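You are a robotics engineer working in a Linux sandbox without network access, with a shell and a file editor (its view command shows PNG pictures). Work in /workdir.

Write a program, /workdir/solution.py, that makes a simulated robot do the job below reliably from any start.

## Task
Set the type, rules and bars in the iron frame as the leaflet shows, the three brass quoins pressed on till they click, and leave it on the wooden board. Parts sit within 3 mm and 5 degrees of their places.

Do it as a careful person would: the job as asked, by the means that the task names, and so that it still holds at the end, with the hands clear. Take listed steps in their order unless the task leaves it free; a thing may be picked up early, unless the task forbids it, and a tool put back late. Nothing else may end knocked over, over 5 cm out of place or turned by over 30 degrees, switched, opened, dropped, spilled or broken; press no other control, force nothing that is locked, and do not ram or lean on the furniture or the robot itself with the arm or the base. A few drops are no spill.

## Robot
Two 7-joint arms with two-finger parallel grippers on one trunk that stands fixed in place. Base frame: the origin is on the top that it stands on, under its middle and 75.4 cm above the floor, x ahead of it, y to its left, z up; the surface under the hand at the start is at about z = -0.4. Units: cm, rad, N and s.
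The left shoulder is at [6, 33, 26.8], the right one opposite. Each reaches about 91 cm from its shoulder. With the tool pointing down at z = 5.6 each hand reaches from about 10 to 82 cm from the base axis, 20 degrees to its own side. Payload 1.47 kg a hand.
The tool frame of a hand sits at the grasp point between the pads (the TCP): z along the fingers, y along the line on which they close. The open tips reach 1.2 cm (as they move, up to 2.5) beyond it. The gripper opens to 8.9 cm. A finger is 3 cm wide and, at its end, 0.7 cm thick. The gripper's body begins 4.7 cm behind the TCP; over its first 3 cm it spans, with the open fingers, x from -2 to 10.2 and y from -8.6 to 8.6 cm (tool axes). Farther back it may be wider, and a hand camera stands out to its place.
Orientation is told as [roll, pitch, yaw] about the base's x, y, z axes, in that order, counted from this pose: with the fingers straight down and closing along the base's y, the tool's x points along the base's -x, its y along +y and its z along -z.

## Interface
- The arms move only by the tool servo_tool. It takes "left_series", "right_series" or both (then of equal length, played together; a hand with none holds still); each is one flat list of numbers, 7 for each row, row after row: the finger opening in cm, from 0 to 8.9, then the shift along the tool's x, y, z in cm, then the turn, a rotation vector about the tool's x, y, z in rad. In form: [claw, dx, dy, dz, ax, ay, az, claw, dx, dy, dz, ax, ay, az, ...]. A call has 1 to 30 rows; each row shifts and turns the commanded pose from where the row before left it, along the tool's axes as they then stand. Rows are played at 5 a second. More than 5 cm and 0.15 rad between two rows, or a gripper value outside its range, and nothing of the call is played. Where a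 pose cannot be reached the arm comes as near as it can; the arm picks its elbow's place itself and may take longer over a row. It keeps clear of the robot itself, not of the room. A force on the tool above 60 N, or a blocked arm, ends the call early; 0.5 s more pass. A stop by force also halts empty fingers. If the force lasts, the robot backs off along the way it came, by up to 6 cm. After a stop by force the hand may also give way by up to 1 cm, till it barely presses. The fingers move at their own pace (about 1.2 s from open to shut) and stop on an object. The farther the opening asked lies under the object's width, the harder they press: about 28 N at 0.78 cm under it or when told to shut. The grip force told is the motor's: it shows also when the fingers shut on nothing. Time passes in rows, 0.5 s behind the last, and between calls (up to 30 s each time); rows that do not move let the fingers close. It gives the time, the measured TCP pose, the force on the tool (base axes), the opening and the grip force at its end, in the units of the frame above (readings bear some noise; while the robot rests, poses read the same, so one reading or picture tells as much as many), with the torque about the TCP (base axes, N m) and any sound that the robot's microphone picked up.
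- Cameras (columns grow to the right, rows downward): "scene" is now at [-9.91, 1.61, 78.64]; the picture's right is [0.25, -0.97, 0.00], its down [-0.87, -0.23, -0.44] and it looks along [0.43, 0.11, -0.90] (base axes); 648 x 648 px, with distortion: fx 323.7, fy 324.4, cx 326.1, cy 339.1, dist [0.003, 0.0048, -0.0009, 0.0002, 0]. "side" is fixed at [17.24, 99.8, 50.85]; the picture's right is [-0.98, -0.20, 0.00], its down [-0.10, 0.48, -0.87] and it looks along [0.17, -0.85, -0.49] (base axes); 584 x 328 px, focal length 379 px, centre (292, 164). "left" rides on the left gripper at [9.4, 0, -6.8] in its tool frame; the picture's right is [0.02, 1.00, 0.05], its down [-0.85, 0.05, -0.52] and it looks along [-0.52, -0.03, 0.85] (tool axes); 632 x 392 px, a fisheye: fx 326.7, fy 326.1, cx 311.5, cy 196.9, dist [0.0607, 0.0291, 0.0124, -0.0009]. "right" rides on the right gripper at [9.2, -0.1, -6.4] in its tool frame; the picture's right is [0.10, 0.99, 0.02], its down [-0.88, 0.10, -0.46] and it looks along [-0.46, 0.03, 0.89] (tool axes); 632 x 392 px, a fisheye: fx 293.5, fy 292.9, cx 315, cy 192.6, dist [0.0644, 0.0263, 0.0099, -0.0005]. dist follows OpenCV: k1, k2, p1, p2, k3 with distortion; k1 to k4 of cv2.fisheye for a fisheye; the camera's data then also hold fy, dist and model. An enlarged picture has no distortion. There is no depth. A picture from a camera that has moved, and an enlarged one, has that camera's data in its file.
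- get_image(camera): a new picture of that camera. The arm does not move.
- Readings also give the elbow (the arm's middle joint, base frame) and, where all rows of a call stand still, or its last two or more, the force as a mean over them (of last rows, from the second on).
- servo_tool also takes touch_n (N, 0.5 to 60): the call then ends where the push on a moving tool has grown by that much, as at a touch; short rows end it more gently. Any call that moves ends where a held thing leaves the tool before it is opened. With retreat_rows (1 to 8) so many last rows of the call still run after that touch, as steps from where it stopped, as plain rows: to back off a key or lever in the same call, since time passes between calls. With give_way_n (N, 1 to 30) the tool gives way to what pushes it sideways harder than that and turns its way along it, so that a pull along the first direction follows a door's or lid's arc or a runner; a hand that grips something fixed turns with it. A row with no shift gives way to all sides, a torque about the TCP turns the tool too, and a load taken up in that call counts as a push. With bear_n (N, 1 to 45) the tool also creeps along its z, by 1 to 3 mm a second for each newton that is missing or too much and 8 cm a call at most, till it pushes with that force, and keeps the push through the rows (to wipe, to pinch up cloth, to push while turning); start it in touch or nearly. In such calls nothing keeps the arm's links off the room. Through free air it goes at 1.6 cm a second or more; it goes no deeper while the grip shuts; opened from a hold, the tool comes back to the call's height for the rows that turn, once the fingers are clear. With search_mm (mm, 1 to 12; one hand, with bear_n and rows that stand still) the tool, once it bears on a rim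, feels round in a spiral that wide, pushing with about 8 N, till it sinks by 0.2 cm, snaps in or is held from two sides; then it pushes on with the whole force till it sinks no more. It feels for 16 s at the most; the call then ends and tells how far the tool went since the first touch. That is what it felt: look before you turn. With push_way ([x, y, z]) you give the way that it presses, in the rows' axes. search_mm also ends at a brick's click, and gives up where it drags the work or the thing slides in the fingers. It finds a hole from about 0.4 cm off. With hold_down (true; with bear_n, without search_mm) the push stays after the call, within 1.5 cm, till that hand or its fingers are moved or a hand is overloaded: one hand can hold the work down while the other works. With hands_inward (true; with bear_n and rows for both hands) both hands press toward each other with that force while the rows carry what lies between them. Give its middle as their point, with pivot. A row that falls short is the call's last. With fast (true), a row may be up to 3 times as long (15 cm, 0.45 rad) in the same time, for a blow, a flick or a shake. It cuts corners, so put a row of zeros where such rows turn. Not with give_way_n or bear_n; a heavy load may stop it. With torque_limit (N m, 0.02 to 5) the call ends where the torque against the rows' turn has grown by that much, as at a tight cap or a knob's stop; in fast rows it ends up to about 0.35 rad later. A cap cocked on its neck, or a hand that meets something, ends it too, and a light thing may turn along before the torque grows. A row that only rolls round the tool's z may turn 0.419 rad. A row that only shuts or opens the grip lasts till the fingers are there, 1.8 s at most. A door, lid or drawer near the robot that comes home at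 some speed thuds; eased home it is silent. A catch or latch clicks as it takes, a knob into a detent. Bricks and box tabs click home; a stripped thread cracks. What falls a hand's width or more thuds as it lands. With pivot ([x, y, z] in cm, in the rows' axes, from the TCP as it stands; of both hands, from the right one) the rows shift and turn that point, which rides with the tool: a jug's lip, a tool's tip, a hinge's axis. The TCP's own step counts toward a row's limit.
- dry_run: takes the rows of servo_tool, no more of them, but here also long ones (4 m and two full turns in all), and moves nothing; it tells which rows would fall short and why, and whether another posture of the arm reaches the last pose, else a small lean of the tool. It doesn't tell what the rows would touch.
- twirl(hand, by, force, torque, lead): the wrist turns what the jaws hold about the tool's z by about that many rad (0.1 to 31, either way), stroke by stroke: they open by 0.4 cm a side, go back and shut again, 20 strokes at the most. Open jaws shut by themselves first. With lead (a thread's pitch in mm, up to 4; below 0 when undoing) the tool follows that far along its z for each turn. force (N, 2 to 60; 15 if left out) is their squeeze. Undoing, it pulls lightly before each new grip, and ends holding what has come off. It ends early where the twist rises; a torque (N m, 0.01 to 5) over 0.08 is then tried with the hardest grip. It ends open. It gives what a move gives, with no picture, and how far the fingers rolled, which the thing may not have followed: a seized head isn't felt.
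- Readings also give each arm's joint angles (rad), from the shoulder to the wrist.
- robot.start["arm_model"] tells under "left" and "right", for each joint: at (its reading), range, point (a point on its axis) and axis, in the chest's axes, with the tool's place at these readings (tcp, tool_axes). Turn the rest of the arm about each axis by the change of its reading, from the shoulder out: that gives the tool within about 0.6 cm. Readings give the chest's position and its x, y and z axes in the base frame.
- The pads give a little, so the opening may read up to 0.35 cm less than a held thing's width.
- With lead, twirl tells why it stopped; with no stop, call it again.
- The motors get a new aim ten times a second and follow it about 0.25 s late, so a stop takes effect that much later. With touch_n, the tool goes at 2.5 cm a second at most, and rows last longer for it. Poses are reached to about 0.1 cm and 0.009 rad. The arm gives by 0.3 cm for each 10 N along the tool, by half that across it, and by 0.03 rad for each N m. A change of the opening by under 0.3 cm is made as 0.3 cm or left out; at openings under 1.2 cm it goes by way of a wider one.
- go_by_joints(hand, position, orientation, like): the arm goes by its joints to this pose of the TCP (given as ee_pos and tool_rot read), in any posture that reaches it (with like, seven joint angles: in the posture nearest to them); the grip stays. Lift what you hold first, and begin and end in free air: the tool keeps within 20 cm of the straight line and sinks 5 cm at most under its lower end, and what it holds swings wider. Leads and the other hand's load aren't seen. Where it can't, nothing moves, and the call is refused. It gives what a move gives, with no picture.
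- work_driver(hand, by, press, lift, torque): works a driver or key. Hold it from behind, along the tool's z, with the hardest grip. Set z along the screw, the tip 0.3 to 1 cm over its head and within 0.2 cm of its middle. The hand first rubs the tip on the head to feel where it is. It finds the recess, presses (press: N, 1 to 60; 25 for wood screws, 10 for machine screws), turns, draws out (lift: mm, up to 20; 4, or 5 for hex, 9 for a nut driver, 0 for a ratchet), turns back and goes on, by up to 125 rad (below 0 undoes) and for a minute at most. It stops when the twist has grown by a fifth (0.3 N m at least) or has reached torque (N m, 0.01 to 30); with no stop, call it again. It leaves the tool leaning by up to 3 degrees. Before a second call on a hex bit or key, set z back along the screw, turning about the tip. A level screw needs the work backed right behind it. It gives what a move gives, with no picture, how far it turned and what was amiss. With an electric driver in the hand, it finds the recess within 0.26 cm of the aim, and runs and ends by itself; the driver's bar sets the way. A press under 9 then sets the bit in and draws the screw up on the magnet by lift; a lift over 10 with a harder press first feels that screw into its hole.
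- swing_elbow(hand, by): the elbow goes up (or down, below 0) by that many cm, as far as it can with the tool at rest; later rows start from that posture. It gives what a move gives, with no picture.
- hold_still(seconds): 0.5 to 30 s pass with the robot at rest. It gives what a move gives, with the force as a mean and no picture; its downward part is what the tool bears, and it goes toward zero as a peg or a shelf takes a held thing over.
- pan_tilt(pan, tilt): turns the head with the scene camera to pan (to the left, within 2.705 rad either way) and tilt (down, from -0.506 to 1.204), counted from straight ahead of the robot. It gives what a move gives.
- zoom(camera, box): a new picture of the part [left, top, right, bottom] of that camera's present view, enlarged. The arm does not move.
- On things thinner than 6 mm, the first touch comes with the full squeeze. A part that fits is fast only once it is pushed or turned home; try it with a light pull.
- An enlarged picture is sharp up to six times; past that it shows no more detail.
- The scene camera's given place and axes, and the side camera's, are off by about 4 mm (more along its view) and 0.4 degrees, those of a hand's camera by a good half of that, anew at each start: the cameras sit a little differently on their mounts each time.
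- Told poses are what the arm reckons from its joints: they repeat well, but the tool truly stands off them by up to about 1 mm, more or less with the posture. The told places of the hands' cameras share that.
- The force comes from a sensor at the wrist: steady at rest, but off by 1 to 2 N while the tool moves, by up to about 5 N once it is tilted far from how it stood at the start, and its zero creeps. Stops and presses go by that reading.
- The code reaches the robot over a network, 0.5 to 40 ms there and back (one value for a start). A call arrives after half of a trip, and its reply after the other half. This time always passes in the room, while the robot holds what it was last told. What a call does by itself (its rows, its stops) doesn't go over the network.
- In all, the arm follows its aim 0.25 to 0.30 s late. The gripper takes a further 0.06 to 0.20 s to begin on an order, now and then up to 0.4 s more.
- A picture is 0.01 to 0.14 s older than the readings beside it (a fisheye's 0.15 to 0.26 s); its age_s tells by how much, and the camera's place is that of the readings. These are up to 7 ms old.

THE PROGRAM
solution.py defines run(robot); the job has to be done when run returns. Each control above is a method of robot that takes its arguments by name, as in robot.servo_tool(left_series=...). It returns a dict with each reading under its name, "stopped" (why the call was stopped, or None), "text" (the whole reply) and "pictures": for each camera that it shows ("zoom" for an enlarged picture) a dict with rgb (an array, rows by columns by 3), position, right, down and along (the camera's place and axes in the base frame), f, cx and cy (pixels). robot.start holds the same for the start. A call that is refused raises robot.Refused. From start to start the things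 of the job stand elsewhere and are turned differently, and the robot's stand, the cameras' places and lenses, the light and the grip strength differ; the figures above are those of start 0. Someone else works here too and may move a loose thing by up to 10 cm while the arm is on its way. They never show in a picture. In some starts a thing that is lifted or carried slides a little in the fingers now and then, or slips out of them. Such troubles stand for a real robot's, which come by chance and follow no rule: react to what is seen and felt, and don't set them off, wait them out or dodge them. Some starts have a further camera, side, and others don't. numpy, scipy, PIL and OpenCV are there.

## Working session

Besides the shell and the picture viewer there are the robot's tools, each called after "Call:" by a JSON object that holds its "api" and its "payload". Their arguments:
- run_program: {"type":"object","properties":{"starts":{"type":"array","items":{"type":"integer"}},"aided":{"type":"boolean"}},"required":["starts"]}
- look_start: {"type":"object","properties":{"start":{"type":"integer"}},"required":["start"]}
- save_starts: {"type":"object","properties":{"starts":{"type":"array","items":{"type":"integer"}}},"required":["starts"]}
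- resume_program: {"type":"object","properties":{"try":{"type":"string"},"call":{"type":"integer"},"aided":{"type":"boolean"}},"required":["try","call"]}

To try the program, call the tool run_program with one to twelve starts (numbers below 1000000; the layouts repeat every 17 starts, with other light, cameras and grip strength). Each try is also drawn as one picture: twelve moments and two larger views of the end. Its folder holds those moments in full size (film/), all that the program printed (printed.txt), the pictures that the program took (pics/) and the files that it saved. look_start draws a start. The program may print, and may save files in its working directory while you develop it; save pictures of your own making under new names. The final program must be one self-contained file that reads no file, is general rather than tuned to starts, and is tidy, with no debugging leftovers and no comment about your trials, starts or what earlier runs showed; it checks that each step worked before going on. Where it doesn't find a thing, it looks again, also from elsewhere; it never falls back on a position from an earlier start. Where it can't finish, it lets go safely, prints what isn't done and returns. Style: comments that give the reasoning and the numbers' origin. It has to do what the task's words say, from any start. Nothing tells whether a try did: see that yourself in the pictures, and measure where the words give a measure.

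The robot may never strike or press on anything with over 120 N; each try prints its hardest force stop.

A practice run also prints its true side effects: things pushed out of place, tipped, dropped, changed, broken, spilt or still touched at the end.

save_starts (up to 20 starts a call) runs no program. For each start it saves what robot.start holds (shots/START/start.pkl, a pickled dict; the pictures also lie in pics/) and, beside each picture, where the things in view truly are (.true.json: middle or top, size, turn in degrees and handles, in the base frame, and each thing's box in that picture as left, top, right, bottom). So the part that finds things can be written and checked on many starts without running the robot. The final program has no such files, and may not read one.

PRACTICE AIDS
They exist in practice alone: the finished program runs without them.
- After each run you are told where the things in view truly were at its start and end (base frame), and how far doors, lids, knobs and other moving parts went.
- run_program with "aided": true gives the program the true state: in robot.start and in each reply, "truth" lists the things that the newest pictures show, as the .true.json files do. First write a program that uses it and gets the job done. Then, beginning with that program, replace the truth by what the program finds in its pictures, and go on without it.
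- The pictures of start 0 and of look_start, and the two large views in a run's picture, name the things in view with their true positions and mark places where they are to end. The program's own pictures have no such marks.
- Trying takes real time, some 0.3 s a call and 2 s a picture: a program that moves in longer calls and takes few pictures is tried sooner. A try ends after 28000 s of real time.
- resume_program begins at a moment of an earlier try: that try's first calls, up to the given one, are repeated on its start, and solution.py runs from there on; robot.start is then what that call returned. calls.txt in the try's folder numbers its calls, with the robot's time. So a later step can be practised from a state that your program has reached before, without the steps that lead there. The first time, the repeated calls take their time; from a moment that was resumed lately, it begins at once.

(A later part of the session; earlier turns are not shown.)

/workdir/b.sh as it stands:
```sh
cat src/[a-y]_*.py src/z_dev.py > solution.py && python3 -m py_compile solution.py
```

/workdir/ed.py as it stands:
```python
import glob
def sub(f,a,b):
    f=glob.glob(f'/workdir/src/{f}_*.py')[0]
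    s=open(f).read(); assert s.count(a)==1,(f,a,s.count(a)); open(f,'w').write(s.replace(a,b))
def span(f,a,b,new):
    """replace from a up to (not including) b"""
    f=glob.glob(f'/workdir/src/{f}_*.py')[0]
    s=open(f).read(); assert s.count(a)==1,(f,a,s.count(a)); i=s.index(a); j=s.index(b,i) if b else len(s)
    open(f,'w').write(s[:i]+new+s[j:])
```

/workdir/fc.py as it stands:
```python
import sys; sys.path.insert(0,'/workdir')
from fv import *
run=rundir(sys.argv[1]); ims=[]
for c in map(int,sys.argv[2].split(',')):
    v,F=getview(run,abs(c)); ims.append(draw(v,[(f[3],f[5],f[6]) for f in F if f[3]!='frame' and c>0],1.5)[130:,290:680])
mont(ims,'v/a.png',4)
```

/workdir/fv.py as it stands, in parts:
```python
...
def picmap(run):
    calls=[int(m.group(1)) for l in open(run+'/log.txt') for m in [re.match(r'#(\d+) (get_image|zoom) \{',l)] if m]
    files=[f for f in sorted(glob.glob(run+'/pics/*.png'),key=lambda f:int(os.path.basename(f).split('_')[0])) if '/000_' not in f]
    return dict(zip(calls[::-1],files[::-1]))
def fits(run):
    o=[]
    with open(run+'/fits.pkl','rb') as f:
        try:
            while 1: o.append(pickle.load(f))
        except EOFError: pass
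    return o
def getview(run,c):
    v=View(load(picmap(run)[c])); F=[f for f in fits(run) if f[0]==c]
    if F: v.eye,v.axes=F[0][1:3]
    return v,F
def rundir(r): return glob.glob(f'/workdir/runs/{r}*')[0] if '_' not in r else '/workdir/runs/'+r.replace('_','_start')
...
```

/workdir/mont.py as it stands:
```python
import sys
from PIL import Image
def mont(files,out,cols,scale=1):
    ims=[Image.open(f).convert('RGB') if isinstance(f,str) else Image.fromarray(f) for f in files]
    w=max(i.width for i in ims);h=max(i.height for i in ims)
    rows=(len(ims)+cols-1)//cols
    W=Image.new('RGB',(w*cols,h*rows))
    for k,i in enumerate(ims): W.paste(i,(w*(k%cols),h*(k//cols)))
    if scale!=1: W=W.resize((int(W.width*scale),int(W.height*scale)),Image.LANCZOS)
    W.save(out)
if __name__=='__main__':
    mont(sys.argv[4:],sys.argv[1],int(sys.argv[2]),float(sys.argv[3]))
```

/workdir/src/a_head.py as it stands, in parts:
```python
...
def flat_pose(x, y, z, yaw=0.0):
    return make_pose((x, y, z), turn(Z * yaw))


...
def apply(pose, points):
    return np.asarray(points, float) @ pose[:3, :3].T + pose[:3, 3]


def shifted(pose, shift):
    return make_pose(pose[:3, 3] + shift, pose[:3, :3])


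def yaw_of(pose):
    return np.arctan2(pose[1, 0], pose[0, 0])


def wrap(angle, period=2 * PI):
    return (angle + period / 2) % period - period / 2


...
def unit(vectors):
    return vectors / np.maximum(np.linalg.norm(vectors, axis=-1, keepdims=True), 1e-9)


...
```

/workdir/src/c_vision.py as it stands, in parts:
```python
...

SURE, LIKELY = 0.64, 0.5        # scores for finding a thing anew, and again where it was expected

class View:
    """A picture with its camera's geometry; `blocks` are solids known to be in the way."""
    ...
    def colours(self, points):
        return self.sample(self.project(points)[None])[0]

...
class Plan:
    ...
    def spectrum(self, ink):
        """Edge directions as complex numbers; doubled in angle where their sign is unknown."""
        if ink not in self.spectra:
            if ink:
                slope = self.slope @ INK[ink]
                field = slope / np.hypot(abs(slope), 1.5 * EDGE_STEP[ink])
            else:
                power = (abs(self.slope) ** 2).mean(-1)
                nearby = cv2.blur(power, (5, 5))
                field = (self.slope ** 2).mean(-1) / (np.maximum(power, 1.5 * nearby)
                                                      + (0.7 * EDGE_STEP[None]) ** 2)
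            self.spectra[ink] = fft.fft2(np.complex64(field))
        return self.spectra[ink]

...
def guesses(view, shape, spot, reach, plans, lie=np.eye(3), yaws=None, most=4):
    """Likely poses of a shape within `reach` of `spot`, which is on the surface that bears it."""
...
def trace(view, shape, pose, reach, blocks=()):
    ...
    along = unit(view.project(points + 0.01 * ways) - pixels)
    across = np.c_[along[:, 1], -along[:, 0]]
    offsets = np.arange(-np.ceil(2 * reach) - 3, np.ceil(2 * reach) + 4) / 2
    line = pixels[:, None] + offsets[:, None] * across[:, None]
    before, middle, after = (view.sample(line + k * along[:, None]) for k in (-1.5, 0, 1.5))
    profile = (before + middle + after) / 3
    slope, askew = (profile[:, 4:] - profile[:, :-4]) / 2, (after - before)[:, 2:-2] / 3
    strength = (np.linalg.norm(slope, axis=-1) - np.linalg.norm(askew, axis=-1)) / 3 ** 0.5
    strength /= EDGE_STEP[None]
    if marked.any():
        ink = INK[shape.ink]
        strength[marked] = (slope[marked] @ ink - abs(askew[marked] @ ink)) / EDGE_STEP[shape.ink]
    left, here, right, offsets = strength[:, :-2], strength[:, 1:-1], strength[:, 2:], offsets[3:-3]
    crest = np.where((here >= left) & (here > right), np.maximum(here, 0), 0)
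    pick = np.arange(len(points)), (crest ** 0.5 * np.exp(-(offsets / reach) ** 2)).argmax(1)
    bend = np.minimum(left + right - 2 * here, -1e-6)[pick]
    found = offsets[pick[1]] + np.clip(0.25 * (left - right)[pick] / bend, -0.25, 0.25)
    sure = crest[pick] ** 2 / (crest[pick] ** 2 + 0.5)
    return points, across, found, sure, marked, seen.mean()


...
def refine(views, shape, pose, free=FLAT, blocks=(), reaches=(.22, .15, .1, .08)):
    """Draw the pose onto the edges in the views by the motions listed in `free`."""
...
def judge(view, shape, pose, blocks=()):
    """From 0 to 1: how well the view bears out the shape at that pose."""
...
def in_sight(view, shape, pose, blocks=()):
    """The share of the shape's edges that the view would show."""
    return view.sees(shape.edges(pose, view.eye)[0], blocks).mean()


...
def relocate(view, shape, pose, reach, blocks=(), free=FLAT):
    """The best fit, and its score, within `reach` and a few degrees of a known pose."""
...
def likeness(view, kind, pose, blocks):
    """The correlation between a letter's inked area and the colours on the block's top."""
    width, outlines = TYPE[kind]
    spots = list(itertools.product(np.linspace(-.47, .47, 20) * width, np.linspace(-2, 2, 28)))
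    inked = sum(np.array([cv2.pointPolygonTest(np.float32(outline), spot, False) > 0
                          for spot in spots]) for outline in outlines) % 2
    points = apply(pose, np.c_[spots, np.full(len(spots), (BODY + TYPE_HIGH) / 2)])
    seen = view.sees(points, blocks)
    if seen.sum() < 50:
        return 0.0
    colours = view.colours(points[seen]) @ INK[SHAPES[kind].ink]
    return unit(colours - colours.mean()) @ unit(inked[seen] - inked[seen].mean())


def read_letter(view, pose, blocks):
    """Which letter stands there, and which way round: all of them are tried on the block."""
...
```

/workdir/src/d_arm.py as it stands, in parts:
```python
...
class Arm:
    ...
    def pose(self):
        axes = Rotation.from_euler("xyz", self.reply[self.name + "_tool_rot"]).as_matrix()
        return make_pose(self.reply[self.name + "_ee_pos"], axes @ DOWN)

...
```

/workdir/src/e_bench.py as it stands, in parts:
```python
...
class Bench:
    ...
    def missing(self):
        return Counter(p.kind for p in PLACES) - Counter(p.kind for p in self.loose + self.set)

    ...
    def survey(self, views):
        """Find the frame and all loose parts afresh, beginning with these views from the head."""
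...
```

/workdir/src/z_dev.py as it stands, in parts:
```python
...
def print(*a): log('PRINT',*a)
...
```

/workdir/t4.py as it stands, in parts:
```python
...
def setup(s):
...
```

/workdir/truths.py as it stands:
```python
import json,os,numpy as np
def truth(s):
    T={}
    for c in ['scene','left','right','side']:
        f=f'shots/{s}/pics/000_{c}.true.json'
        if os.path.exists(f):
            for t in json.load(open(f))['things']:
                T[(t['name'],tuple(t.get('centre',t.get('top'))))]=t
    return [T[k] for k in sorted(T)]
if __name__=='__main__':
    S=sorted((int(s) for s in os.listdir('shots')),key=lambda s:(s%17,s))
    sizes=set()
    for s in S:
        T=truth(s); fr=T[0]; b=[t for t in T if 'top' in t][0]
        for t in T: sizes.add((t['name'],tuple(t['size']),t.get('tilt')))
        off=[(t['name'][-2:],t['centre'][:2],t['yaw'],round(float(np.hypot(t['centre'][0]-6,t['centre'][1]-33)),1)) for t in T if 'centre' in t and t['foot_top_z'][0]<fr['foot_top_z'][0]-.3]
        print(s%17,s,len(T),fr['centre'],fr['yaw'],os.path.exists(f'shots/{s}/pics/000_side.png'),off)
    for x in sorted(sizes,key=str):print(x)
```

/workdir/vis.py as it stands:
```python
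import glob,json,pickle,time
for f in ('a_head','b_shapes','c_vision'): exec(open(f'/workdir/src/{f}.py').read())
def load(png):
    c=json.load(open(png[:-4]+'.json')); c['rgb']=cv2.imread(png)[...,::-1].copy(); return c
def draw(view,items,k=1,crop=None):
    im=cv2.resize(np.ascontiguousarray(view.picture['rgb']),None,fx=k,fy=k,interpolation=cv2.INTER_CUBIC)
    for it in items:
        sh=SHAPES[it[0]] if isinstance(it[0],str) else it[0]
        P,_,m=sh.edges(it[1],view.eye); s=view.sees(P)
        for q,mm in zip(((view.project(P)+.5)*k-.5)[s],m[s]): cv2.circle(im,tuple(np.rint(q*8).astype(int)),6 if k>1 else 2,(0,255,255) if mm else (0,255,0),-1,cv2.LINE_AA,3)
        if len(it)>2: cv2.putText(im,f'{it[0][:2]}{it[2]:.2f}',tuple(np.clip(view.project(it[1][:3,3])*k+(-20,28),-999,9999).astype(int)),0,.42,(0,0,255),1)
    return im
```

Call:
{"api": "resume_program", "payload": {"try": "009_start7", "call": 514}}

```text
start 7: the program ran to its end; ended at 744 s after 11 calls; force stops 0; side effects: the hand isn't clear of forme quoin; picture: runs/011_start7/film.png
truly, at the start (base frame, cm): iron frame middle [28.5, 4.7, 1.2], turned -91.0 degrees; wooden board top [30.5, 4.7, -0.7], turned -91.0 degrees; wooden rule middle [39.5, -17.9, 1.4], turned 89.0 degrees; star ornament middle [29.1, 26.0, 1.4], turned 97.0 degrees; wood letter n middle [37.6, 32.4, 1.4], turned -178.0 degrees; wood letter e middle [43.5, 4.5, 1.4], turned 173.0 degrees; wood letter p middle [43.7, 16.1, 1.4], turned 80.0 degrees; wood letter o middle [39.0, 19.7, 1.4], turned 95.0 degrees; star ornament middle [20.6, 27.4, 1.4], turned 76.0 degrees; wooden rule middle [35.7, -16.7, 1.4], turned 89.0 degrees; wood letter o middle [21.2, 38.8, 1.4], turned 33.0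 degrees; wood letter i middle [22.4, 20.4, 1.4], turned -91.0 degrees; wood letter d middle [30.3, 20.2, 1.4], turned -91.0 degrees; wood letter u middle [39.4, 39.4, 1.4], turned -178.0 degrees; wood letter t middle [39.9, 25.8, 1.4], turned -98.0 degrees; wood letter s middle [21.0, 32.3, 1.4], turned -117.0 degrees
truly, at the end (base frame, cm): iron frame middle [28.5, 4.7, 1.2], turned -91.0 degrees; wooden board top [30.5, 4.7, -0.7], turned -91.0 degrees; wooden rule middle [25.2, 6.4, 1.9], turned 89.0 degrees; star ornament middle [32.9, 13.3, 1.9], turned 89.0 degrees; wood letter n middle [32.8, 10.6, 1.9], turned 89.0 degrees; wood letter e middle [32.7, 7.7, 1.9], turned -91.0 degrees; wood letter p middle [32.7, 5.0, 1.9], turned -91.0 degrees; wood letter o middle [32.6, 2.0, 1.9], turned 89.0 degrees; star ornament middle [32.5, -0.7, 1.9], turned 89.0 degrees; wooden rule middle [30.2, 6.3, 1.9], turned 89.0 degrees; wood letter o middle [27.9, 12.8, 1.9], turned -91.0 degrees; wood letter i middle [27.8, 10.5, 1.9], turned -91.0 degrees; wood letter d middle [27.8, 8.3, 1.9], turned -91.0 degrees; wood letter u middle [27.7, 5.2, 1.9], turned -91.0 degrees; wood letter t middle [27.6, 2.4, 1.9], turned -91.0 degrees; wood letter s middle [27.6, -0.3, 1.9], turned -91.0 degrees
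732.7 [22.72, 11.34, 5.43] [-0.002, -0.002] [0.3, -0.3, 1.1] 1.41 {'touch_n': 3.5} ["right joints allow a turn about the tool's z of: [2.443, -4.538]", 'stopped in row 9 (right hand): the force on the tool changed by as muc']
733.6 [22.71, 11.33, 5.42] [-0.002, -0.002] [0.1, -0.4, 0.5] 1.98 {} ["right joints allow a turn about the tool's z of: [2.443, -4.538]"]
734.6 [22.71, 11.29, 7.43] [-0.002, -0.002] [0.0, -0.2, 0.3] 1.98 {} ["right joints allow a turn about the tool's z of: [2.443, -4.538]"]
735.8 [22.71, 11.3, 7.44] [-0.002, -0.002] [0.0, -0.1, 0.4] 0.0 {} ["right joints allow a turn about the tool's z of: [2.443, -4.538]"]
737.9 [22.71, 11.34, 6.52] [-0.002, -0.002] [0.2, -0.4, 0.9] 0.0 {'touch_n': 3} ["right joints allow a turn about the tool's z of: [2.443, -4.538]", 'stopped in row 8 (right hand): the force on the tool changed by as muc']
738.9 [22.74, 11.39, 6.51] [-0.004, 0.0] [-0.4, -0.7, 5.9] 0.0 {} ["right joints allow a turn about the tool's z of: [2.443, -4.538]"]
739.8 [22.76, 11.43, 6.5] [-0.004, 0.0] [-1.8, -3.2, 12.2] 0.0 {} ["right joints allow a turn about the tool's z of: [2.443, -4.538]"]
740.8 [22.78, 11.46, 6.5] [-0.004, 0.0] [-2.5, -5.4, 18.2] 0.0 {} ["right joints allow a turn about the tool's z of: [2.443, -4.538]"]
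741.8 [22.81, 11.63, 6.47] [-0.004, 0.004] [-2.1, -5.1, 22.0] 0.0 {} ["right joints allow a turn about the tool's z of: [2.443, -4.538]"]
742.7 [22.81, 11.66, 6.47] [-0.004, 0.002] [-3.2, -8.2, 27.2] 0.0 {} ["right joints allow a turn about the tool's z of: [2.443, -4.538]"]
743.9 [22.67, 11.28, 7.99] [-0.002, -0.002] [0.1, -0.2, 0.2] 0.0 {} ["right joints allow a turn about the tool's z of: [2.443, -4.538]"]
```

```bash
cd /workdir && cat > solution.py <<'E'
import numpy as np
from scipy.spatial.transform import Rotation as Ro
def run(robot):
    def go(rows,**k):
        r=robot.servo_tool(right_series=[float(v) for row in rows for v in row+[0,0,0]],**k)
        ex=[l[:70] for l in r['text'].split('\n') if not l.startswith(('left','right_','right j','chest','head ','clock'))]
        print(r['clock'],r['right_ee_pos'],r['right_wrist_force'],k,ex); return r
    c=.56
    go([[c,0,0,.15]]*9,touch_n=3.5)
    go([[2,0,0,0]]); go([[2,0,0,-1]]*2);go([[0,0,0,0]])
    r=go([[0,0,0,.15]]*20,touch_n=3)
    R=Ro.from_euler('xyz',r['right_tool_rot']).as_matrix()@np.diag([-1,1,-1])
    for n in range(9):
        F=np.array(r['right_wrist_force']); d=np.r_[F[:2]/25,-.35]@R
        r=go([[0,*(d/2)]]*2)
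        if 'click' in r['text']: print(r['text'][-200:],[k for k in r if k[:4] not in ('left','righ')]); break
    go([[0,0,0,-1]]*6)
    robot.get_image(camera='right')
E
```

```text
(no output)
```

Call:
{"api": "resume_program", "payload": {"try": "009_start7", "call": 514}}

```text
start 7: the program ran to its end; ended at 748 s after 16 calls; force stops 0; side effects: none; picture: runs/012_start7/film.png
truly, at the start (base frame, cm): iron frame middle [28.5, 4.7, 1.2], turned -91.0 degrees; wooden board top [30.5, 4.7, -0.7], turned -91.0 degrees; wooden rule middle [39.5, -17.9, 1.4], turned 89.0 degrees; star ornament middle [29.1, 26.0, 1.4], turned 97.0 degrees; wood letter n middle [37.6, 32.4, 1.4], turned -178.0 degrees; wood letter e middle [43.5, 4.5, 1.4], turned 173.0 degrees; wood letter p middle [43.7, 16.1, 1.4], turned 80.0 degrees; wood letter o middle [39.0, 19.7, 1.4], turned 95.0 degrees; star ornament middle [20.6, 27.4, 1.4], turned 76.0 degrees; wooden rule middle [35.7, -16.7, 1.4], turned 89.0 degrees; wood letter o middle [21.2, 38.8, 1.4], turned 33.0 degrees; wood letter i middle [22.4, 20.4, 1.4], turned -91.0 degrees; wood letter d middle [30.3, 20.2, 1.4], turned -91.0 degrees; wood letter u middle [39.4, 39.4, 1.4], turned -178.0 degrees; wood letter t middle [39.9, 25.8, 1.4], turned -98.0 degrees; wood letter s middle [21.0, 32.3, 1.4], turned -117.0 degrees
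truly, at the end (base frame, cm): iron frame middle [28.3, 4.1, 1.2], turned -90.0 degrees; wooden board top [30.5, 4.7, -0.7], turned -91.0 degrees; wooden rule middle [25.0, 5.7, 1.9], turned 90.0 degrees; star ornament middle [32.5, 12.8, 1.9], turned 90.0 degrees; wood letter n middle [32.5, 10.1, 1.9], turned 90.0 degrees; wood letter e middle [32.5, 7.2, 1.9], turned -90.0 degrees; wood letter p middle [32.5, 4.5, 1.9], turned -90.0 degrees; wood letter o middle [32.5, 1.5, 1.9], turned 90.0 degrees; star ornament middle [32.5, -1.2, 1.9], turned 90.0 degrees; wooden rule middle [30.0, 5.8, 1.9], turned 90.0 degrees; wood letter o middle [27.5, 12.2, 1.9], turned -90.0 degrees; wood letter i middle [27.5, 9.9, 1.9], turned -90.0 degrees; wood letter d middle [27.5, 7.7, 1.9], turned -90.0 degrees; wood letter u middle [27.5, 4.6, 1.9], turned -90.0 degrees; wood letter t middle [27.5, 1.7, 1.9], turned -90.0 degrees; wood letter s middle [27.5, -0.9, 1.9], turned -90.0 degrees
732.7 [22.72, 11.34, 5.43] [0.3, -0.3, 1.1] {'touch_n': 3.5} ['stopped in row 9 (right hand): the force on the tool changed by as muc']
733.6 [22.71, 11.33, 5.42] [0.1, -0.4, 0.5] {} []
734.6 [22.71, 11.29, 7.43] [0.0, -0.2, 0.3] {} []
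735.8 [22.71, 11.3, 7.44] [0.0, -0.1, 0.4] {} []
737.9 [22.71, 11.34, 6.52] [0.2, -0.4, 0.9] {'touch_n': 3} ['stopped in row 8 (right hand): the force on the tool changed by as muc']
738.9 [22.75, 11.39, 6.52] [-0.4, -1.1, 6.1] {} []
739.8 [22.76, 11.43, 6.51] [-1.9, -3.1, 13.8] {} []
740.8 [22.74, 11.44, 6.5] [-1.4, -4.4, 18.9] {} []
741.8 [22.73, 11.43, 6.49] [-1.4, -4.2, 24.9] {} []
742.7 [22.73, 11.42, 6.48] [-1.8, -3.6, 29.0] {} []
743.7 [22.68, 11.35, 6.36] [-1.9, -5.9, 34.1] {} ['heard: snap']
744.7 [22.68, 11.33, 6.36] [-2.6, -4.8, 40.9] {} []
745.6 [22.67, 11.32, 6.36] [-1.8, -3.6, 45.1] {} []
746.6 [22.67, 11.32, 6.36] [-1.8, -5.7, 52.5] {} []
748.4 [22.23, 10.0, 9.3] [0.3, -0.6, 0.4] {} []
```

```bash
cd /workdir && cat > solution.py <<'E'
import numpy as np
from scipy.spatial.transform import Rotation as Ro
def run(robot):
    c=.56; S={'r':robot.start}
    R=Ro.from_euler('xyz',robot.start['right_tool_rot']).as_matrix()@np.diag([-1,1,-1])
    def to(p,n=1,**k):
        d=(np.array(p)-S['r']['right_ee_pos'])@R/n
        S['r']=robot.servo_tool(right_series=[float(v) for v in [c,*d,0,0,0]]*n,**k); return S['r']
    c0=np.array([22.70,11.31])
    for w in ((1,0),(-1,0),(0,1),(0,-1)):
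        o=[]
        for d in (.08,.14,.2,.27,.35):
            p=c0+d*np.array(w)
            to([*p,6.9]); a=np.array(S['r']['right_ee_pos'][:2])-c0
            r=to([*p,5.9],7,touch_n=3); q=np.array(r['right_ee_pos'])
            o.append('%.2f,%.2f>%.2f,%.2f z%.2f'%(*a,*(q[:2]-c0),q[2]))
            to([*q[:2],6.9],2)
        print(' | '.join(o))
    print([k for k in r if k[:4] not in ('left','righ')])
E
```

```text
(no output)
```

Call:
{"api": "resume_program", "payload": {"try": "009_start7", "call": 514}}

```text
start 7: the program ran to its end; ended at 806 s after 60 calls; force stops 0; side effects: forme quoin is still touched; picture: runs/013_start7/film.png
truly, at the start (base frame, cm): iron frame middle [28.5, 4.7, 1.2], turned -91.0 degrees; wooden board top [30.5, 4.7, -0.7], turned -91.0 degrees; wooden rule middle [39.5, -17.9, 1.4], turned 89.0 degrees; star ornament middle [29.1, 26.0, 1.4], turned 97.0 degrees; wood letter n middle [37.6, 32.4, 1.4], turned -178.0 degrees; wood letter e middle [43.5, 4.5, 1.4], turned 173.0 degrees; wood letter p middle [43.7, 16.1, 1.4], turned 80.0 degrees; wood letter o middle [39.0, 19.7, 1.4], turned 95.0 degrees; star ornament middle [20.6, 27.4, 1.4], turned 76.0 degrees; wooden rule middle [35.7, -16.7, 1.4], turned 89.0 degrees; wood letter o middle [21.2, 38.8, 1.4], turned 33.0 degrees; wood letter i middle [22.4, 20.4, 1.4], turned -91.0 degrees; wood letter d middle [30.3, 20.2, 1.4], turned -91.0 degrees; wood letter u middle [39.4, 39.4, 1.4], turned -178.0 degrees; wood letter t middle [39.9, 25.8, 1.4], turned -98.0 degrees; wood letter s middle [21.0, 32.3, 1.4], turned -117.0 degrees
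truly, at the end (base frame, cm): iron frame middle [28.5, 4.7, 1.2], turned -91.0 degrees; wooden board top [30.5, 4.7, -0.7], turned -91.0 degrees; wooden rule middle [25.2, 6.4, 1.9], turned 89.0 degrees; star ornament middle [32.9, 13.3, 1.9], turned 89.0 degrees; wood letter n middle [32.8, 10.6, 1.9], turned 89.0 degrees; wood letter e middle [32.7, 7.7, 1.9], turned -91.0 degrees; wood letter p middle [32.7, 5.0, 1.9], turned -91.0 degrees; wood letter o middle [32.6, 2.0, 1.9], turned 89.0 degrees; star ornament middle [32.5, -0.7, 1.9], turned 89.0 degrees; wooden rule middle [30.2, 6.3, 1.9], turned 89.0 degrees; wood letter o middle [27.9, 12.8, 1.9], turned -91.0 degrees; wood letter i middle [27.8, 10.5, 1.9], turned -91.0 degrees; wood letter d middle [27.8, 8.3, 1.9], turned -91.0 degrees; wood letter u middle [27.7, 5.2, 1.9], turned -91.0 degrees; wood letter t middle [27.6, 2.4, 1.9], turned -91.0 degrees; wood letter s middle [27.6, -0.3, 1.9], turned -91.0 degrees
0.09,0.02>0.08,0.05 z5.88 | 0.18,0.05>0.05,-0.03 z5.90 | 0.21,0.06>0.20,0.00 z5.98 | 0.32,0.07>0.17,-0.02 z5.92 | 0.30,0.00>0.23,0.05 z6.53
-0.06,0.04>0.04,-0.03 z5.94 | -0.07,0.07>-0.07,-0.01 z6.18 | -0.17,0.00>-0.07,-0.01 z5.90 | -0.25,-0.02>-0.20,0.08 z6.28 | -0.27,0.03>-0.30,-0.03 z6.36
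0.04,0.10>-0.01,0.07 z6.11 | 0.01,0.15>-0.01,0.23 z6.11 | 0.09,0.15>-0.01,0.25 z6.08 | -0.01,0.33>0.01,0.25 z6.11 | -0.05,0.33>0.01,0.43 z6.12
0.06,-0.06>-0.09,-0.06 z5.89 | -0.03,-0.18>-0.01,-0.09 z5.92 | -0.03,-0.15>-0.02,-0.18 z5.98 | -0.03,-0.33>-0.03,-0.24 z6.04 | 0.00,-0.34>0.03,-0.32 z6.06
['stopped', 'text', 'clock', 'chest position', 'chest axes', 'head pan, tilt', 'stopped in row 7 (right hand)', 'pictures']
```

```bash
cd /workdir
cat > /tmp/a.py <<'E'
import sys; sys.path.insert(0,'/workdir')
from fv import *
run=rundir('009'); pm=picmap(run); D=[]; last=None
for f in fits(run):
    if f[3] in TYPE and f[6]>.55:
        if f[0]!=last: v=View(load(pm[f[0]])); v.eye,v.axes=f[1:3]; last=f[0]
        w,outl=TYPE[f[3]]
        spots=list(itertools.product(np.linspace(-.47,.47,20)*w,np.linspace(-2,2,28)))
        d=np.array([[cv2.pointPolygonTest(np.float32(o),s,True) for s in spots] for o in outl])
        ink=(d>0).sum(0)%2==1; far=abs(d).min(0)>.15
        c=v.colours(apply(f[5],np.c_[spots,np.where(ink,2.33,2.0)]))
        D.append((f[0],f[3],np.median(c[ink&far],0),np.median(c[~ink&far],0)))
L=sorted([d for d in D if d[1]!='star'],key=lambda d:(d[2]-d[3]).sum())
for d in L[:-12:16]+L[-12::2]+sorted([d for d in D if d[1]=='star'],key=lambda d:(d[2]-d[3]).sum())[::4]: print(d[0],d[1],(np.exp(d[2])-20).round(),(np.exp(d[3])-20).round(),(d[2]-d[3]).round(2))
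E
python3 /tmp/a.py
```

```text
150 P [17. 15. 12.] [104.  77.  46.] [-1.2  -1.02 -0.71]
410 T [41. 39. 37.] [151. 115.  64.] [-1.04 -0.84 -0.39]
202 O [34. 33. 31.] [113.  86.  54.] [-0.9  -0.69 -0.36]
311 I [60. 57. 53.] [137. 109.  67.] [-0.67 -0.51 -0.17]
166 O [106. 102.  97.] [183. 147. 104.] [-0.48 -0.32 -0.06]
421 S [83. 82. 77.] [129. 118.  89.] [-0.37 -0.3  -0.12]
326 D [25. 25. 23.] [46. 36. 25.] [-0.38 -0.23 -0.03]
366 T [120. 126. 124.] [173. 141. 111.] [-0.32 -0.1   0.09]
101 N [110. 110. 106.] [151. 121.  90.] [-0.28 -0.08  0.13]
360 U [120. 123. 120.] [151. 125.  93.] [-0.2  -0.02  0.21]
231 star [221.  44.  51.] [222. 177. 108.] [-0.01 -1.13 -0.59]
90 star [138.  28.  32.] [146. 106.  60.] [-0.05 -0.97 -0.43]
224 star [50. 22. 22.] [77. 56. 37.] [-0.34 -0.59 -0.31]
```

```bash
cd /workdir && cat > t5.py <<'E'
from t4 import *
import sys
from vis import load
import fv
def trial(ink,step):
    INK['dark']=np.float32(ink); EDGE_STEP['dark']=step
    sc=[];bad=[]
    for s in (0,2,5,8,12,16):
        v=View(load(f'runs/006_start{s}/pics/006_zoom.png'))
        for p in setup(s).loose:
            if p.kind in TYPE and p.kind!='star' and in_sight(v,p.shape,p.pose)>.99:
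                q,x=relocate(v,p.shape,p.pose,1.5)
                if x<.5: continue
                sc.append(x); k,r=read_letter(v,q,())
                if k!=p.kind or abs(wrap(yaw_of(r)-yaw_of(q),p.shape.period))>.2: bad.append((s,p.kind,k))
    run=fv.rundir('009'); pm=fv.picmap(run); last=None; s2=[]
    for f in fv.fits(run):
        if f[3] in TYPE and f[3]!='star' and f[0]!=last:
            v=View(load(pm[f[0]])); v.eye,v.axes=f[1:3]; last=f[0]; sh=SHAPES[f[3]]
            q=refine([v],sh,f[5]); s2.append(judge(v,sh,q)); k,r=read_letter(v,q,())
            if k!=f[3] or abs(wrap(yaw_of(r)-yaw_of(q),sh.period))>.2: bad.append((f[0],f[3],k))
    print(ink,step,len(sc),np.percentile(sc,[0,5,50]).round(2),len(s2),np.percentile(s2,[0,5,50]).round(2),bad,flush=True)
for a in (((-.6,-.4,0),.06),((-1,0,.6),.04),((-1,0,.8),.03),((-1,0,1),.025)): trial(*a)
E
time python3 t5.py
```

```text
(-0.6, -0.4, 0) 0.06 41 [0.51 0.76 0.85] 61 [0.48 0.57 0.73] [(168, 'O', 'U'), (348, 'U', 'E'), (355, 'U', 'N'), (360, 'U', 'N'), (366, 'T', 'E'), (425, 'S', 'star')]
(-1, 0, 0.6) 0.04 41 [0.51 0.63 0.8 ] 61 [0.48 0.54 0.72] [(348, 'U', 'E'), (425, 'S', 'star')]
(-1, 0, 0.8) 0.03 40 [0.51 0.56 0.69] 61 [0.42 0.5  0.67] [(348, 'U', 'D'), (425, 'S', 'star')]
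(-1, 0, 1) 0.025 39 [0.51 0.53 0.61] 61 [0.37 0.46 0.61] [(195, 'O', 'D')]
real	0m51.597s
user	0m50.789s
sys	0m0.167s
```

```bash
cd /workdir && python3 - <<'E'
from ed import *
span('c','INK = {','SURE, LIKELY','''EDGE_STEP = 0.035       # the slope per pixel that counts as half an edge
# Weights of red, green and blue that make a step from wood to ink about as large as that.
# The letters are glossy: darker than the wood as a rule, but greyer or brighter where they glare.
INK = {"dark": np.float32([[-.42, -.16, .06], [-1, 0, .8], [-.4, 0, .6]]).T,
       "red": np.float32([[.9, -1.5, .6]]).T}

''')
sub('c','''                slope = self.slope @ INK[ink]
                field = slope / np.hypot(abs(slope), 1.5 * EDGE_STEP[ink])''','''                slope = self.slope @ INK[ink][:, :2].mean(1)
                field = slope / np.hypot(abs(slope), 1.5 * EDGE_STEP)''')
sub('c','''(np.maximum(power, 1.5 * nearby)
                                                      + (0.7 * EDGE_STEP[None]) ** 2)''','''(np.maximum(power, 1.5 * nearby)
                                                      + (0.7 * EDGE_STEP) ** 2)''')
span('c','''    strength /= EDGE_STEP[None]''','''    left, here, right''','''    if marked.any():
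        ink = INK[shape.ink]
        strength[marked] = (slope[marked] @ ink - abs(askew[marked] @ ink)).max(-1)
    strength /= EDGE_STEP
''')
sub('c','''    colours = view.colours(points[seen]) @ INK[SHAPES[kind].ink]
    return unit(colours - colours.mean()) @ unit(inked[seen] - inked[seen].mean())''','''    colours, inked = view.colours(points[seen]) @ INK[SHAPES[kind].ink], inked[seen]
    return max(unit((colours - colours.mean(0)).T) @ unit(inked - inked.mean()))''')
E
sed -i 's/^    INK\[.*$//; s/^for a in .*/trial(0,0)/' t5.py; python3 t5.py
cat > t6.py <<'E'
"""survey regression on saved head pictures"""
from t4 import *
from vis import load
import sys
def test(s,files,mids):
    j=setup(s); T=j.loose; j.loose=[]; j.hand_views=lambda:[]
    views=[(View(load(f)),[(x,m+y) for x in (12,38) for y in (-11,11)],13) for f,m in zip(files,mids)]
    t0=time.time(); j.survey(views); bad=[];err=[]
    for p in j.loose:
        if p.kind in TYPE:
            d=[np.linalg.norm((p.pose-t.pose)[:2,3]) for t in T if t.kind==p.kind and abs(wrap(yaw_of(p.pose)-yaw_of(t.pose),p.shape.period))<.1]
            if min(d,default=9)>1.2: bad.append((p.kind,p.pose[:2,3].round().tolist()))
            else: err.append(min(d))
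    print(s,round(time.time()-t0),j.head_error.round(2),'missing',list(j.missing().elements()),'bad',bad,np.percentile(err,[50,100]).round(2),flush=True)
    return j,views
if __name__=='__main__':
    from vis import draw
    from mont import mont
    ims=[]
    for s in (0,1,2,4,5,7,8,10,12,16):
        j,v=test(s,[f'runs/006_start{s}/pics/00{k}_zoom.png' for k in (7,6,8)],(0,38,-38))
E
python3 t6.py
```

```text
0 0 41 [0.55 0.69 0.83] 61 [0.55 0.64 0.75] []
0 22 [0.7  0.07 0.  ] missing ['U', 'S'] bad [] [0.12 0.21]
1 22 [-0.1  0.7 -0. ] missing ['rule', 'long bar', 'short bar', 'quoin', 'quoin', 'quoin'] bad [] [0.18 0.3 ]
2 24 [0.6  0.82 0.  ] missing ['rule'] bad [] [0.06 0.23]Traceback (most recent call last):
  File "/workdir/t6.py", line 21, in <module>
    j,v=test(s,[f'runs/006_start{s}/pics/00{k}_zoom.png' for k in (7,6,8)],(0,38,-38))
        ~~~~^^^^^^^^^^^^^^^^^^^^^^^^^^^^^^^^^^^^^^^^^^^^^^^^^^^^^^^^^^^^^^^^^^^^^^^^^^
  File "/workdir/t6.py", line 8, in test
    t0=time.time(); j.survey(views); bad=[];err=[]
                    ~~~~~~~~^^^^^^^
  File "<string>", line 161, in survey
  File "<string>", line 127, in find_frame
t4.Trouble: the iron frame is nowhere to be seen
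```

```bash
cd /workdir && cat > /tmp/a.py <<'E'
import sys; sys.path.insert(0,'/workdir')
from t4 import *
from vis import load,draw
from mont import mont
ims=[]
for s in (0,1,2,4,5,7,8,10,12,16):
    j=setup(s); v=View(load(f'runs/006_start{s}/pics/007_zoom.png')); sh=SHAPES['frame']
    o=[relocate(v,sh,shifted(j.frame,Z*dz),2) for dz in (-.8,0,.8)]
    g=[(lambda p:(p,judge(v,sh,p)))(refine([v],sh,p@flat_pose(0,0,0,y))) for x in (12,38) for yy in (-11,11) for p in guesses(v,sh,(x,yy,j.level),13,{},most=2) for y in (0,PI)]
    g.sort(key=lambda a:-a[1])
    print(s,[round(a[1],2) for a in o],[round(a[1],2) for a in g[:5]])
    if s in (4,1): ims.append(draw(v,[('frame',*g[0])]))
mont(ims,'v/a.png',2)
E
python3 /tmp/a.py | sed 's/np.float64//g'
```

```text
0 [(0.76), (0.87), (0.6)] [(0.87), (0.51), (0.33), (0.32), (0.22)]
1 [(0.72), (0.73), (0.42)] [(0.73), (0.41), (0.27), (0.26), (0.18)]
2 [(0.56), (0.79), (0.67)] [(0.8), (0.46), (0.36), (0.32), (0.23)]
4 [(0.85), (0.62), (0.54)] [(0.6), (0.33), (0.22), (0.21), (0.2)]
5 [(0.62), (0.84), (0.65)] [(0.85), (0.51), (0.31), (0.29), (0.19)]
7 [(0.64), (0.82), (0.68)] [(0.79), (0.45), (0.35), (0.35), (0.19)]
8 [(0.46), (0.71), (0.81)] [(0.71), (0.39), (0.31), (0.28), (0.25)]
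10 [(0.66), (0.82), (0.7)] [(0.82), (0.45), (0.36), (0.32), (0.19)]
12 [(0.67), (0.84), (0.84)] [(0.84), (0.48), (0.33), (0.3), (0.23)]
16 [(0.61), (0.78), (0.69)] [(0.77), (0.48), (0.29), (0.28), (0.2)]
```

View /workdir/v/a.png

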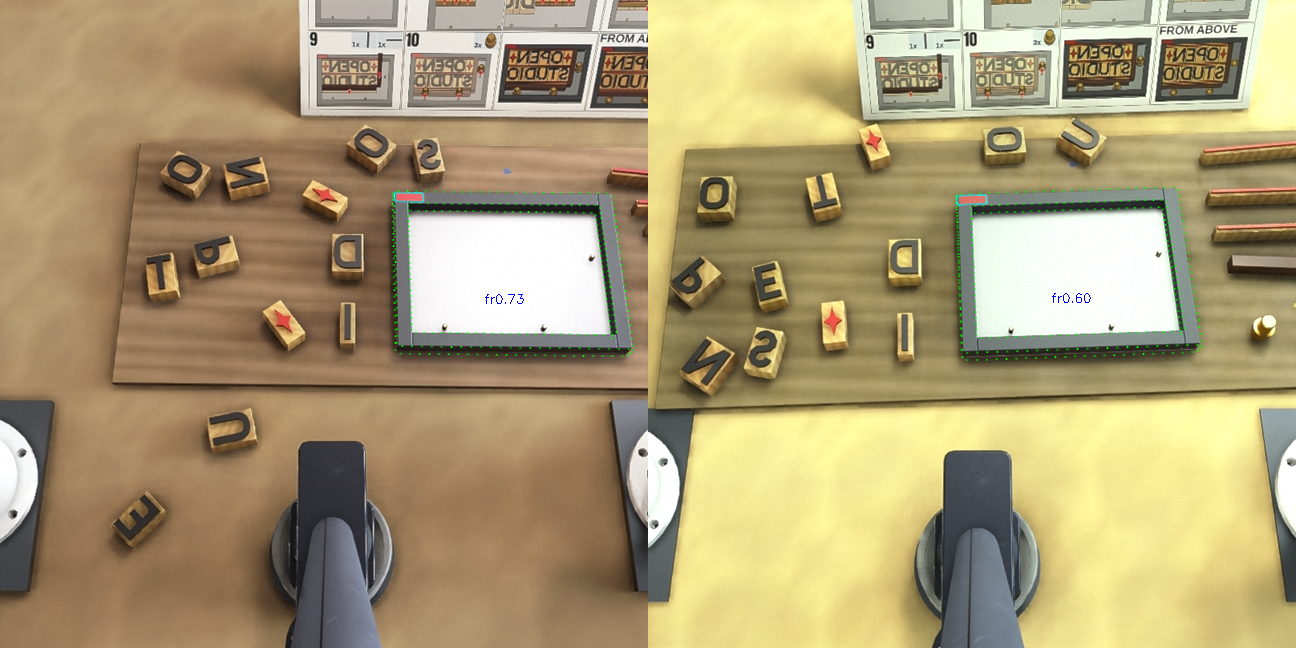

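```bash
cd /workdir && cat > /tmp/a.py <<'E'
import sys; sys.path.insert(0,'/workdir')
from fv import *
run=rundir('009')
for c in (49,78,105,127,150,195,224,248,277,299,326,348,393,425,454,476,497,513,530,553):
    v,F=getview(run,c); f=F[0]; sh=SHAPES[f[3]]; p=f[4]
    x=unit((v.eye-p[:3,3])*(1,1,0))
    if sh.period: x=max([s*p[:3,k] for k in (0,1) for s in (1,-1)],key=lambda a:a@x)
    y=np.cross(-Z,x); o=[]
    for free in ([[*x,0,0,0],[*y,0,0,0]],[[*x,0,0,0],[*y,0,0,0],[*Z,0,0,0]],[[*x,0,0,0],[*y,0,0,0],[*Z,0,0,0],[0,0,0,*y]]):
        q=refine([v],sh,p,np.array(free+[[0,0,0,0,0,1]])); d=sh.box(q).middle-sh.box(p).middle
        o.append('%5.2f %5.2f %5.2f t%.1f s%.2f'%(d@x,d@y,-d[2],np.degrees(np.arccos(min(1,q[2,2]))),judge(v,sh,q)))
    print(f[3][:4].ljust(4),'%.2f'%judge(v,sh,p),' | '.join(o))
E
python3 /tmp/a.py
```

```text
rule 0.41 -0.00 -0.07 -0.00 t0.2 s0.73 | -0.05 -0.13  1.39 t0.2 s0.74 | -0.05 -0.13  1.38 t0.3 s0.74
star 0.33  0.13 -0.03 -0.00 t0.3 s0.82 | -0.03 -0.03  0.16 t0.3 s0.86 | -0.04 -0.03  0.17 t1.0 s0.85
N    0.59  0.05 -0.02  0.00 t0.3 s0.68 |  0.03 -0.02  0.03 t0.3 s0.67 |  0.07 -0.02  0.00 t0.8 s0.69
E    0.55  0.10 -0.03 -0.00 t0.2 s0.72 |  0.03 -0.03  0.07 t0.2 s0.71 |  0.03 -0.03  0.06 t0.4 s0.72
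P    0.56  0.09 -0.00 -0.00 t0.3 s0.71 |  0.05 -0.00  0.03 t0.3 s0.70 |  0.12 -0.00 -0.01 t0.8 s0.70
O    0.74  0.03 -0.04  0.00 t0.2 s0.78 | -0.02 -0.04  0.04 t0.2 s0.78 | -0.01 -0.04  0.04 t0.1 s0.78
star 0.63 -0.06 -0.04 -0.00 t0.3 s0.70 | -0.15 -0.04  0.06 t0.3 s0.73 | -0.13 -0.03  0.02 t0.8 s0.70
rule 0.48 -0.01 -0.01  0.00 t0.1 s0.48 | -0.05 -0.05  0.78 t0.1 s0.53 | -0.07 -0.05  0.75 t1.8 s0.55
O    0.54 -0.14 -0.03 -0.00 t0.2 s0.69 | -0.10 -0.03 -0.02 t0.2 s0.70 | -0.19 -0.03  0.01 t0.9 s0.71
I    0.54 -0.02 -0.06  0.00 t0.3 s0.68 | -0.17 -0.05  0.17 t0.3 s0.70 | -0.20 -0.05  0.19 t0.5 s0.70
D    0.65  0.00 -0.03 -0.00 t0.3 s0.67 | -0.04 -0.03  0.04 t0.3 s0.68 | -0.02 -0.03  0.03 t0.8 s0.68
U    0.61 -0.06 -0.01  0.00 t0.3 s0.68 | -0.05 -0.01 -0.00 t0.3 s0.69 | -0.13 -0.01  0.04 t1.7 s0.72
T    0.64  0.03 -0.07 -0.00 t0.2 s0.79 | -0.03 -0.08  0.06 t0.2 s0.80 | -0.02 -0.08  0.06 t1.1 s0.82
S    0.53  0.04 -0.01  0.00 t0.2 s0.54 | -0.01 -0.01  0.03 t0.2 s0.55 | -0.03 -0.01  0.02 t1.4 s0.56
rule 0.49  0.00  0.01 -0.00 t0.4 s0.47 | -0.02 -0.04  0.87 t0.4 s0.53 | -0.03 -0.04  0.84 t1.0 s0.54
long 0.71  0.08 -0.03 -0.00 t0.0 s0.89 |  0.08 -0.03  0.09 t0.0 s0.89 |  0.04 -0.03  0.08 t1.1 s0.85
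shor 0.88  0.02  0.00  0.00 t0.1 s0.89 |  0.00 -0.00  0.04 t0.1 s0.89 | -0.01 -0.00  0.06 t0.3 s0.89
quoi 0.61  0.03 -0.05 -0.00 t0.4 s0.68 | -0.01 -0.05  0.05 t0.6 s0.67 | -0.22 -0.03  0.29 t6.0 s0.74
quoi 0.27 -0.22 -0.01 -0.00 t1.9 s0.70 | -0.18 -0.01 -0.05 t1.7 s0.71 | -0.26 -0.01  0.06 t3.9 s0.72
quoi 0.55  0.02  0.00 -0.00 t2.3 s0.62 |  0.03  0.00 -0.02 t2.3 s0.62 | -0.24 -0.01  0.36 t6.1 s0.67
```

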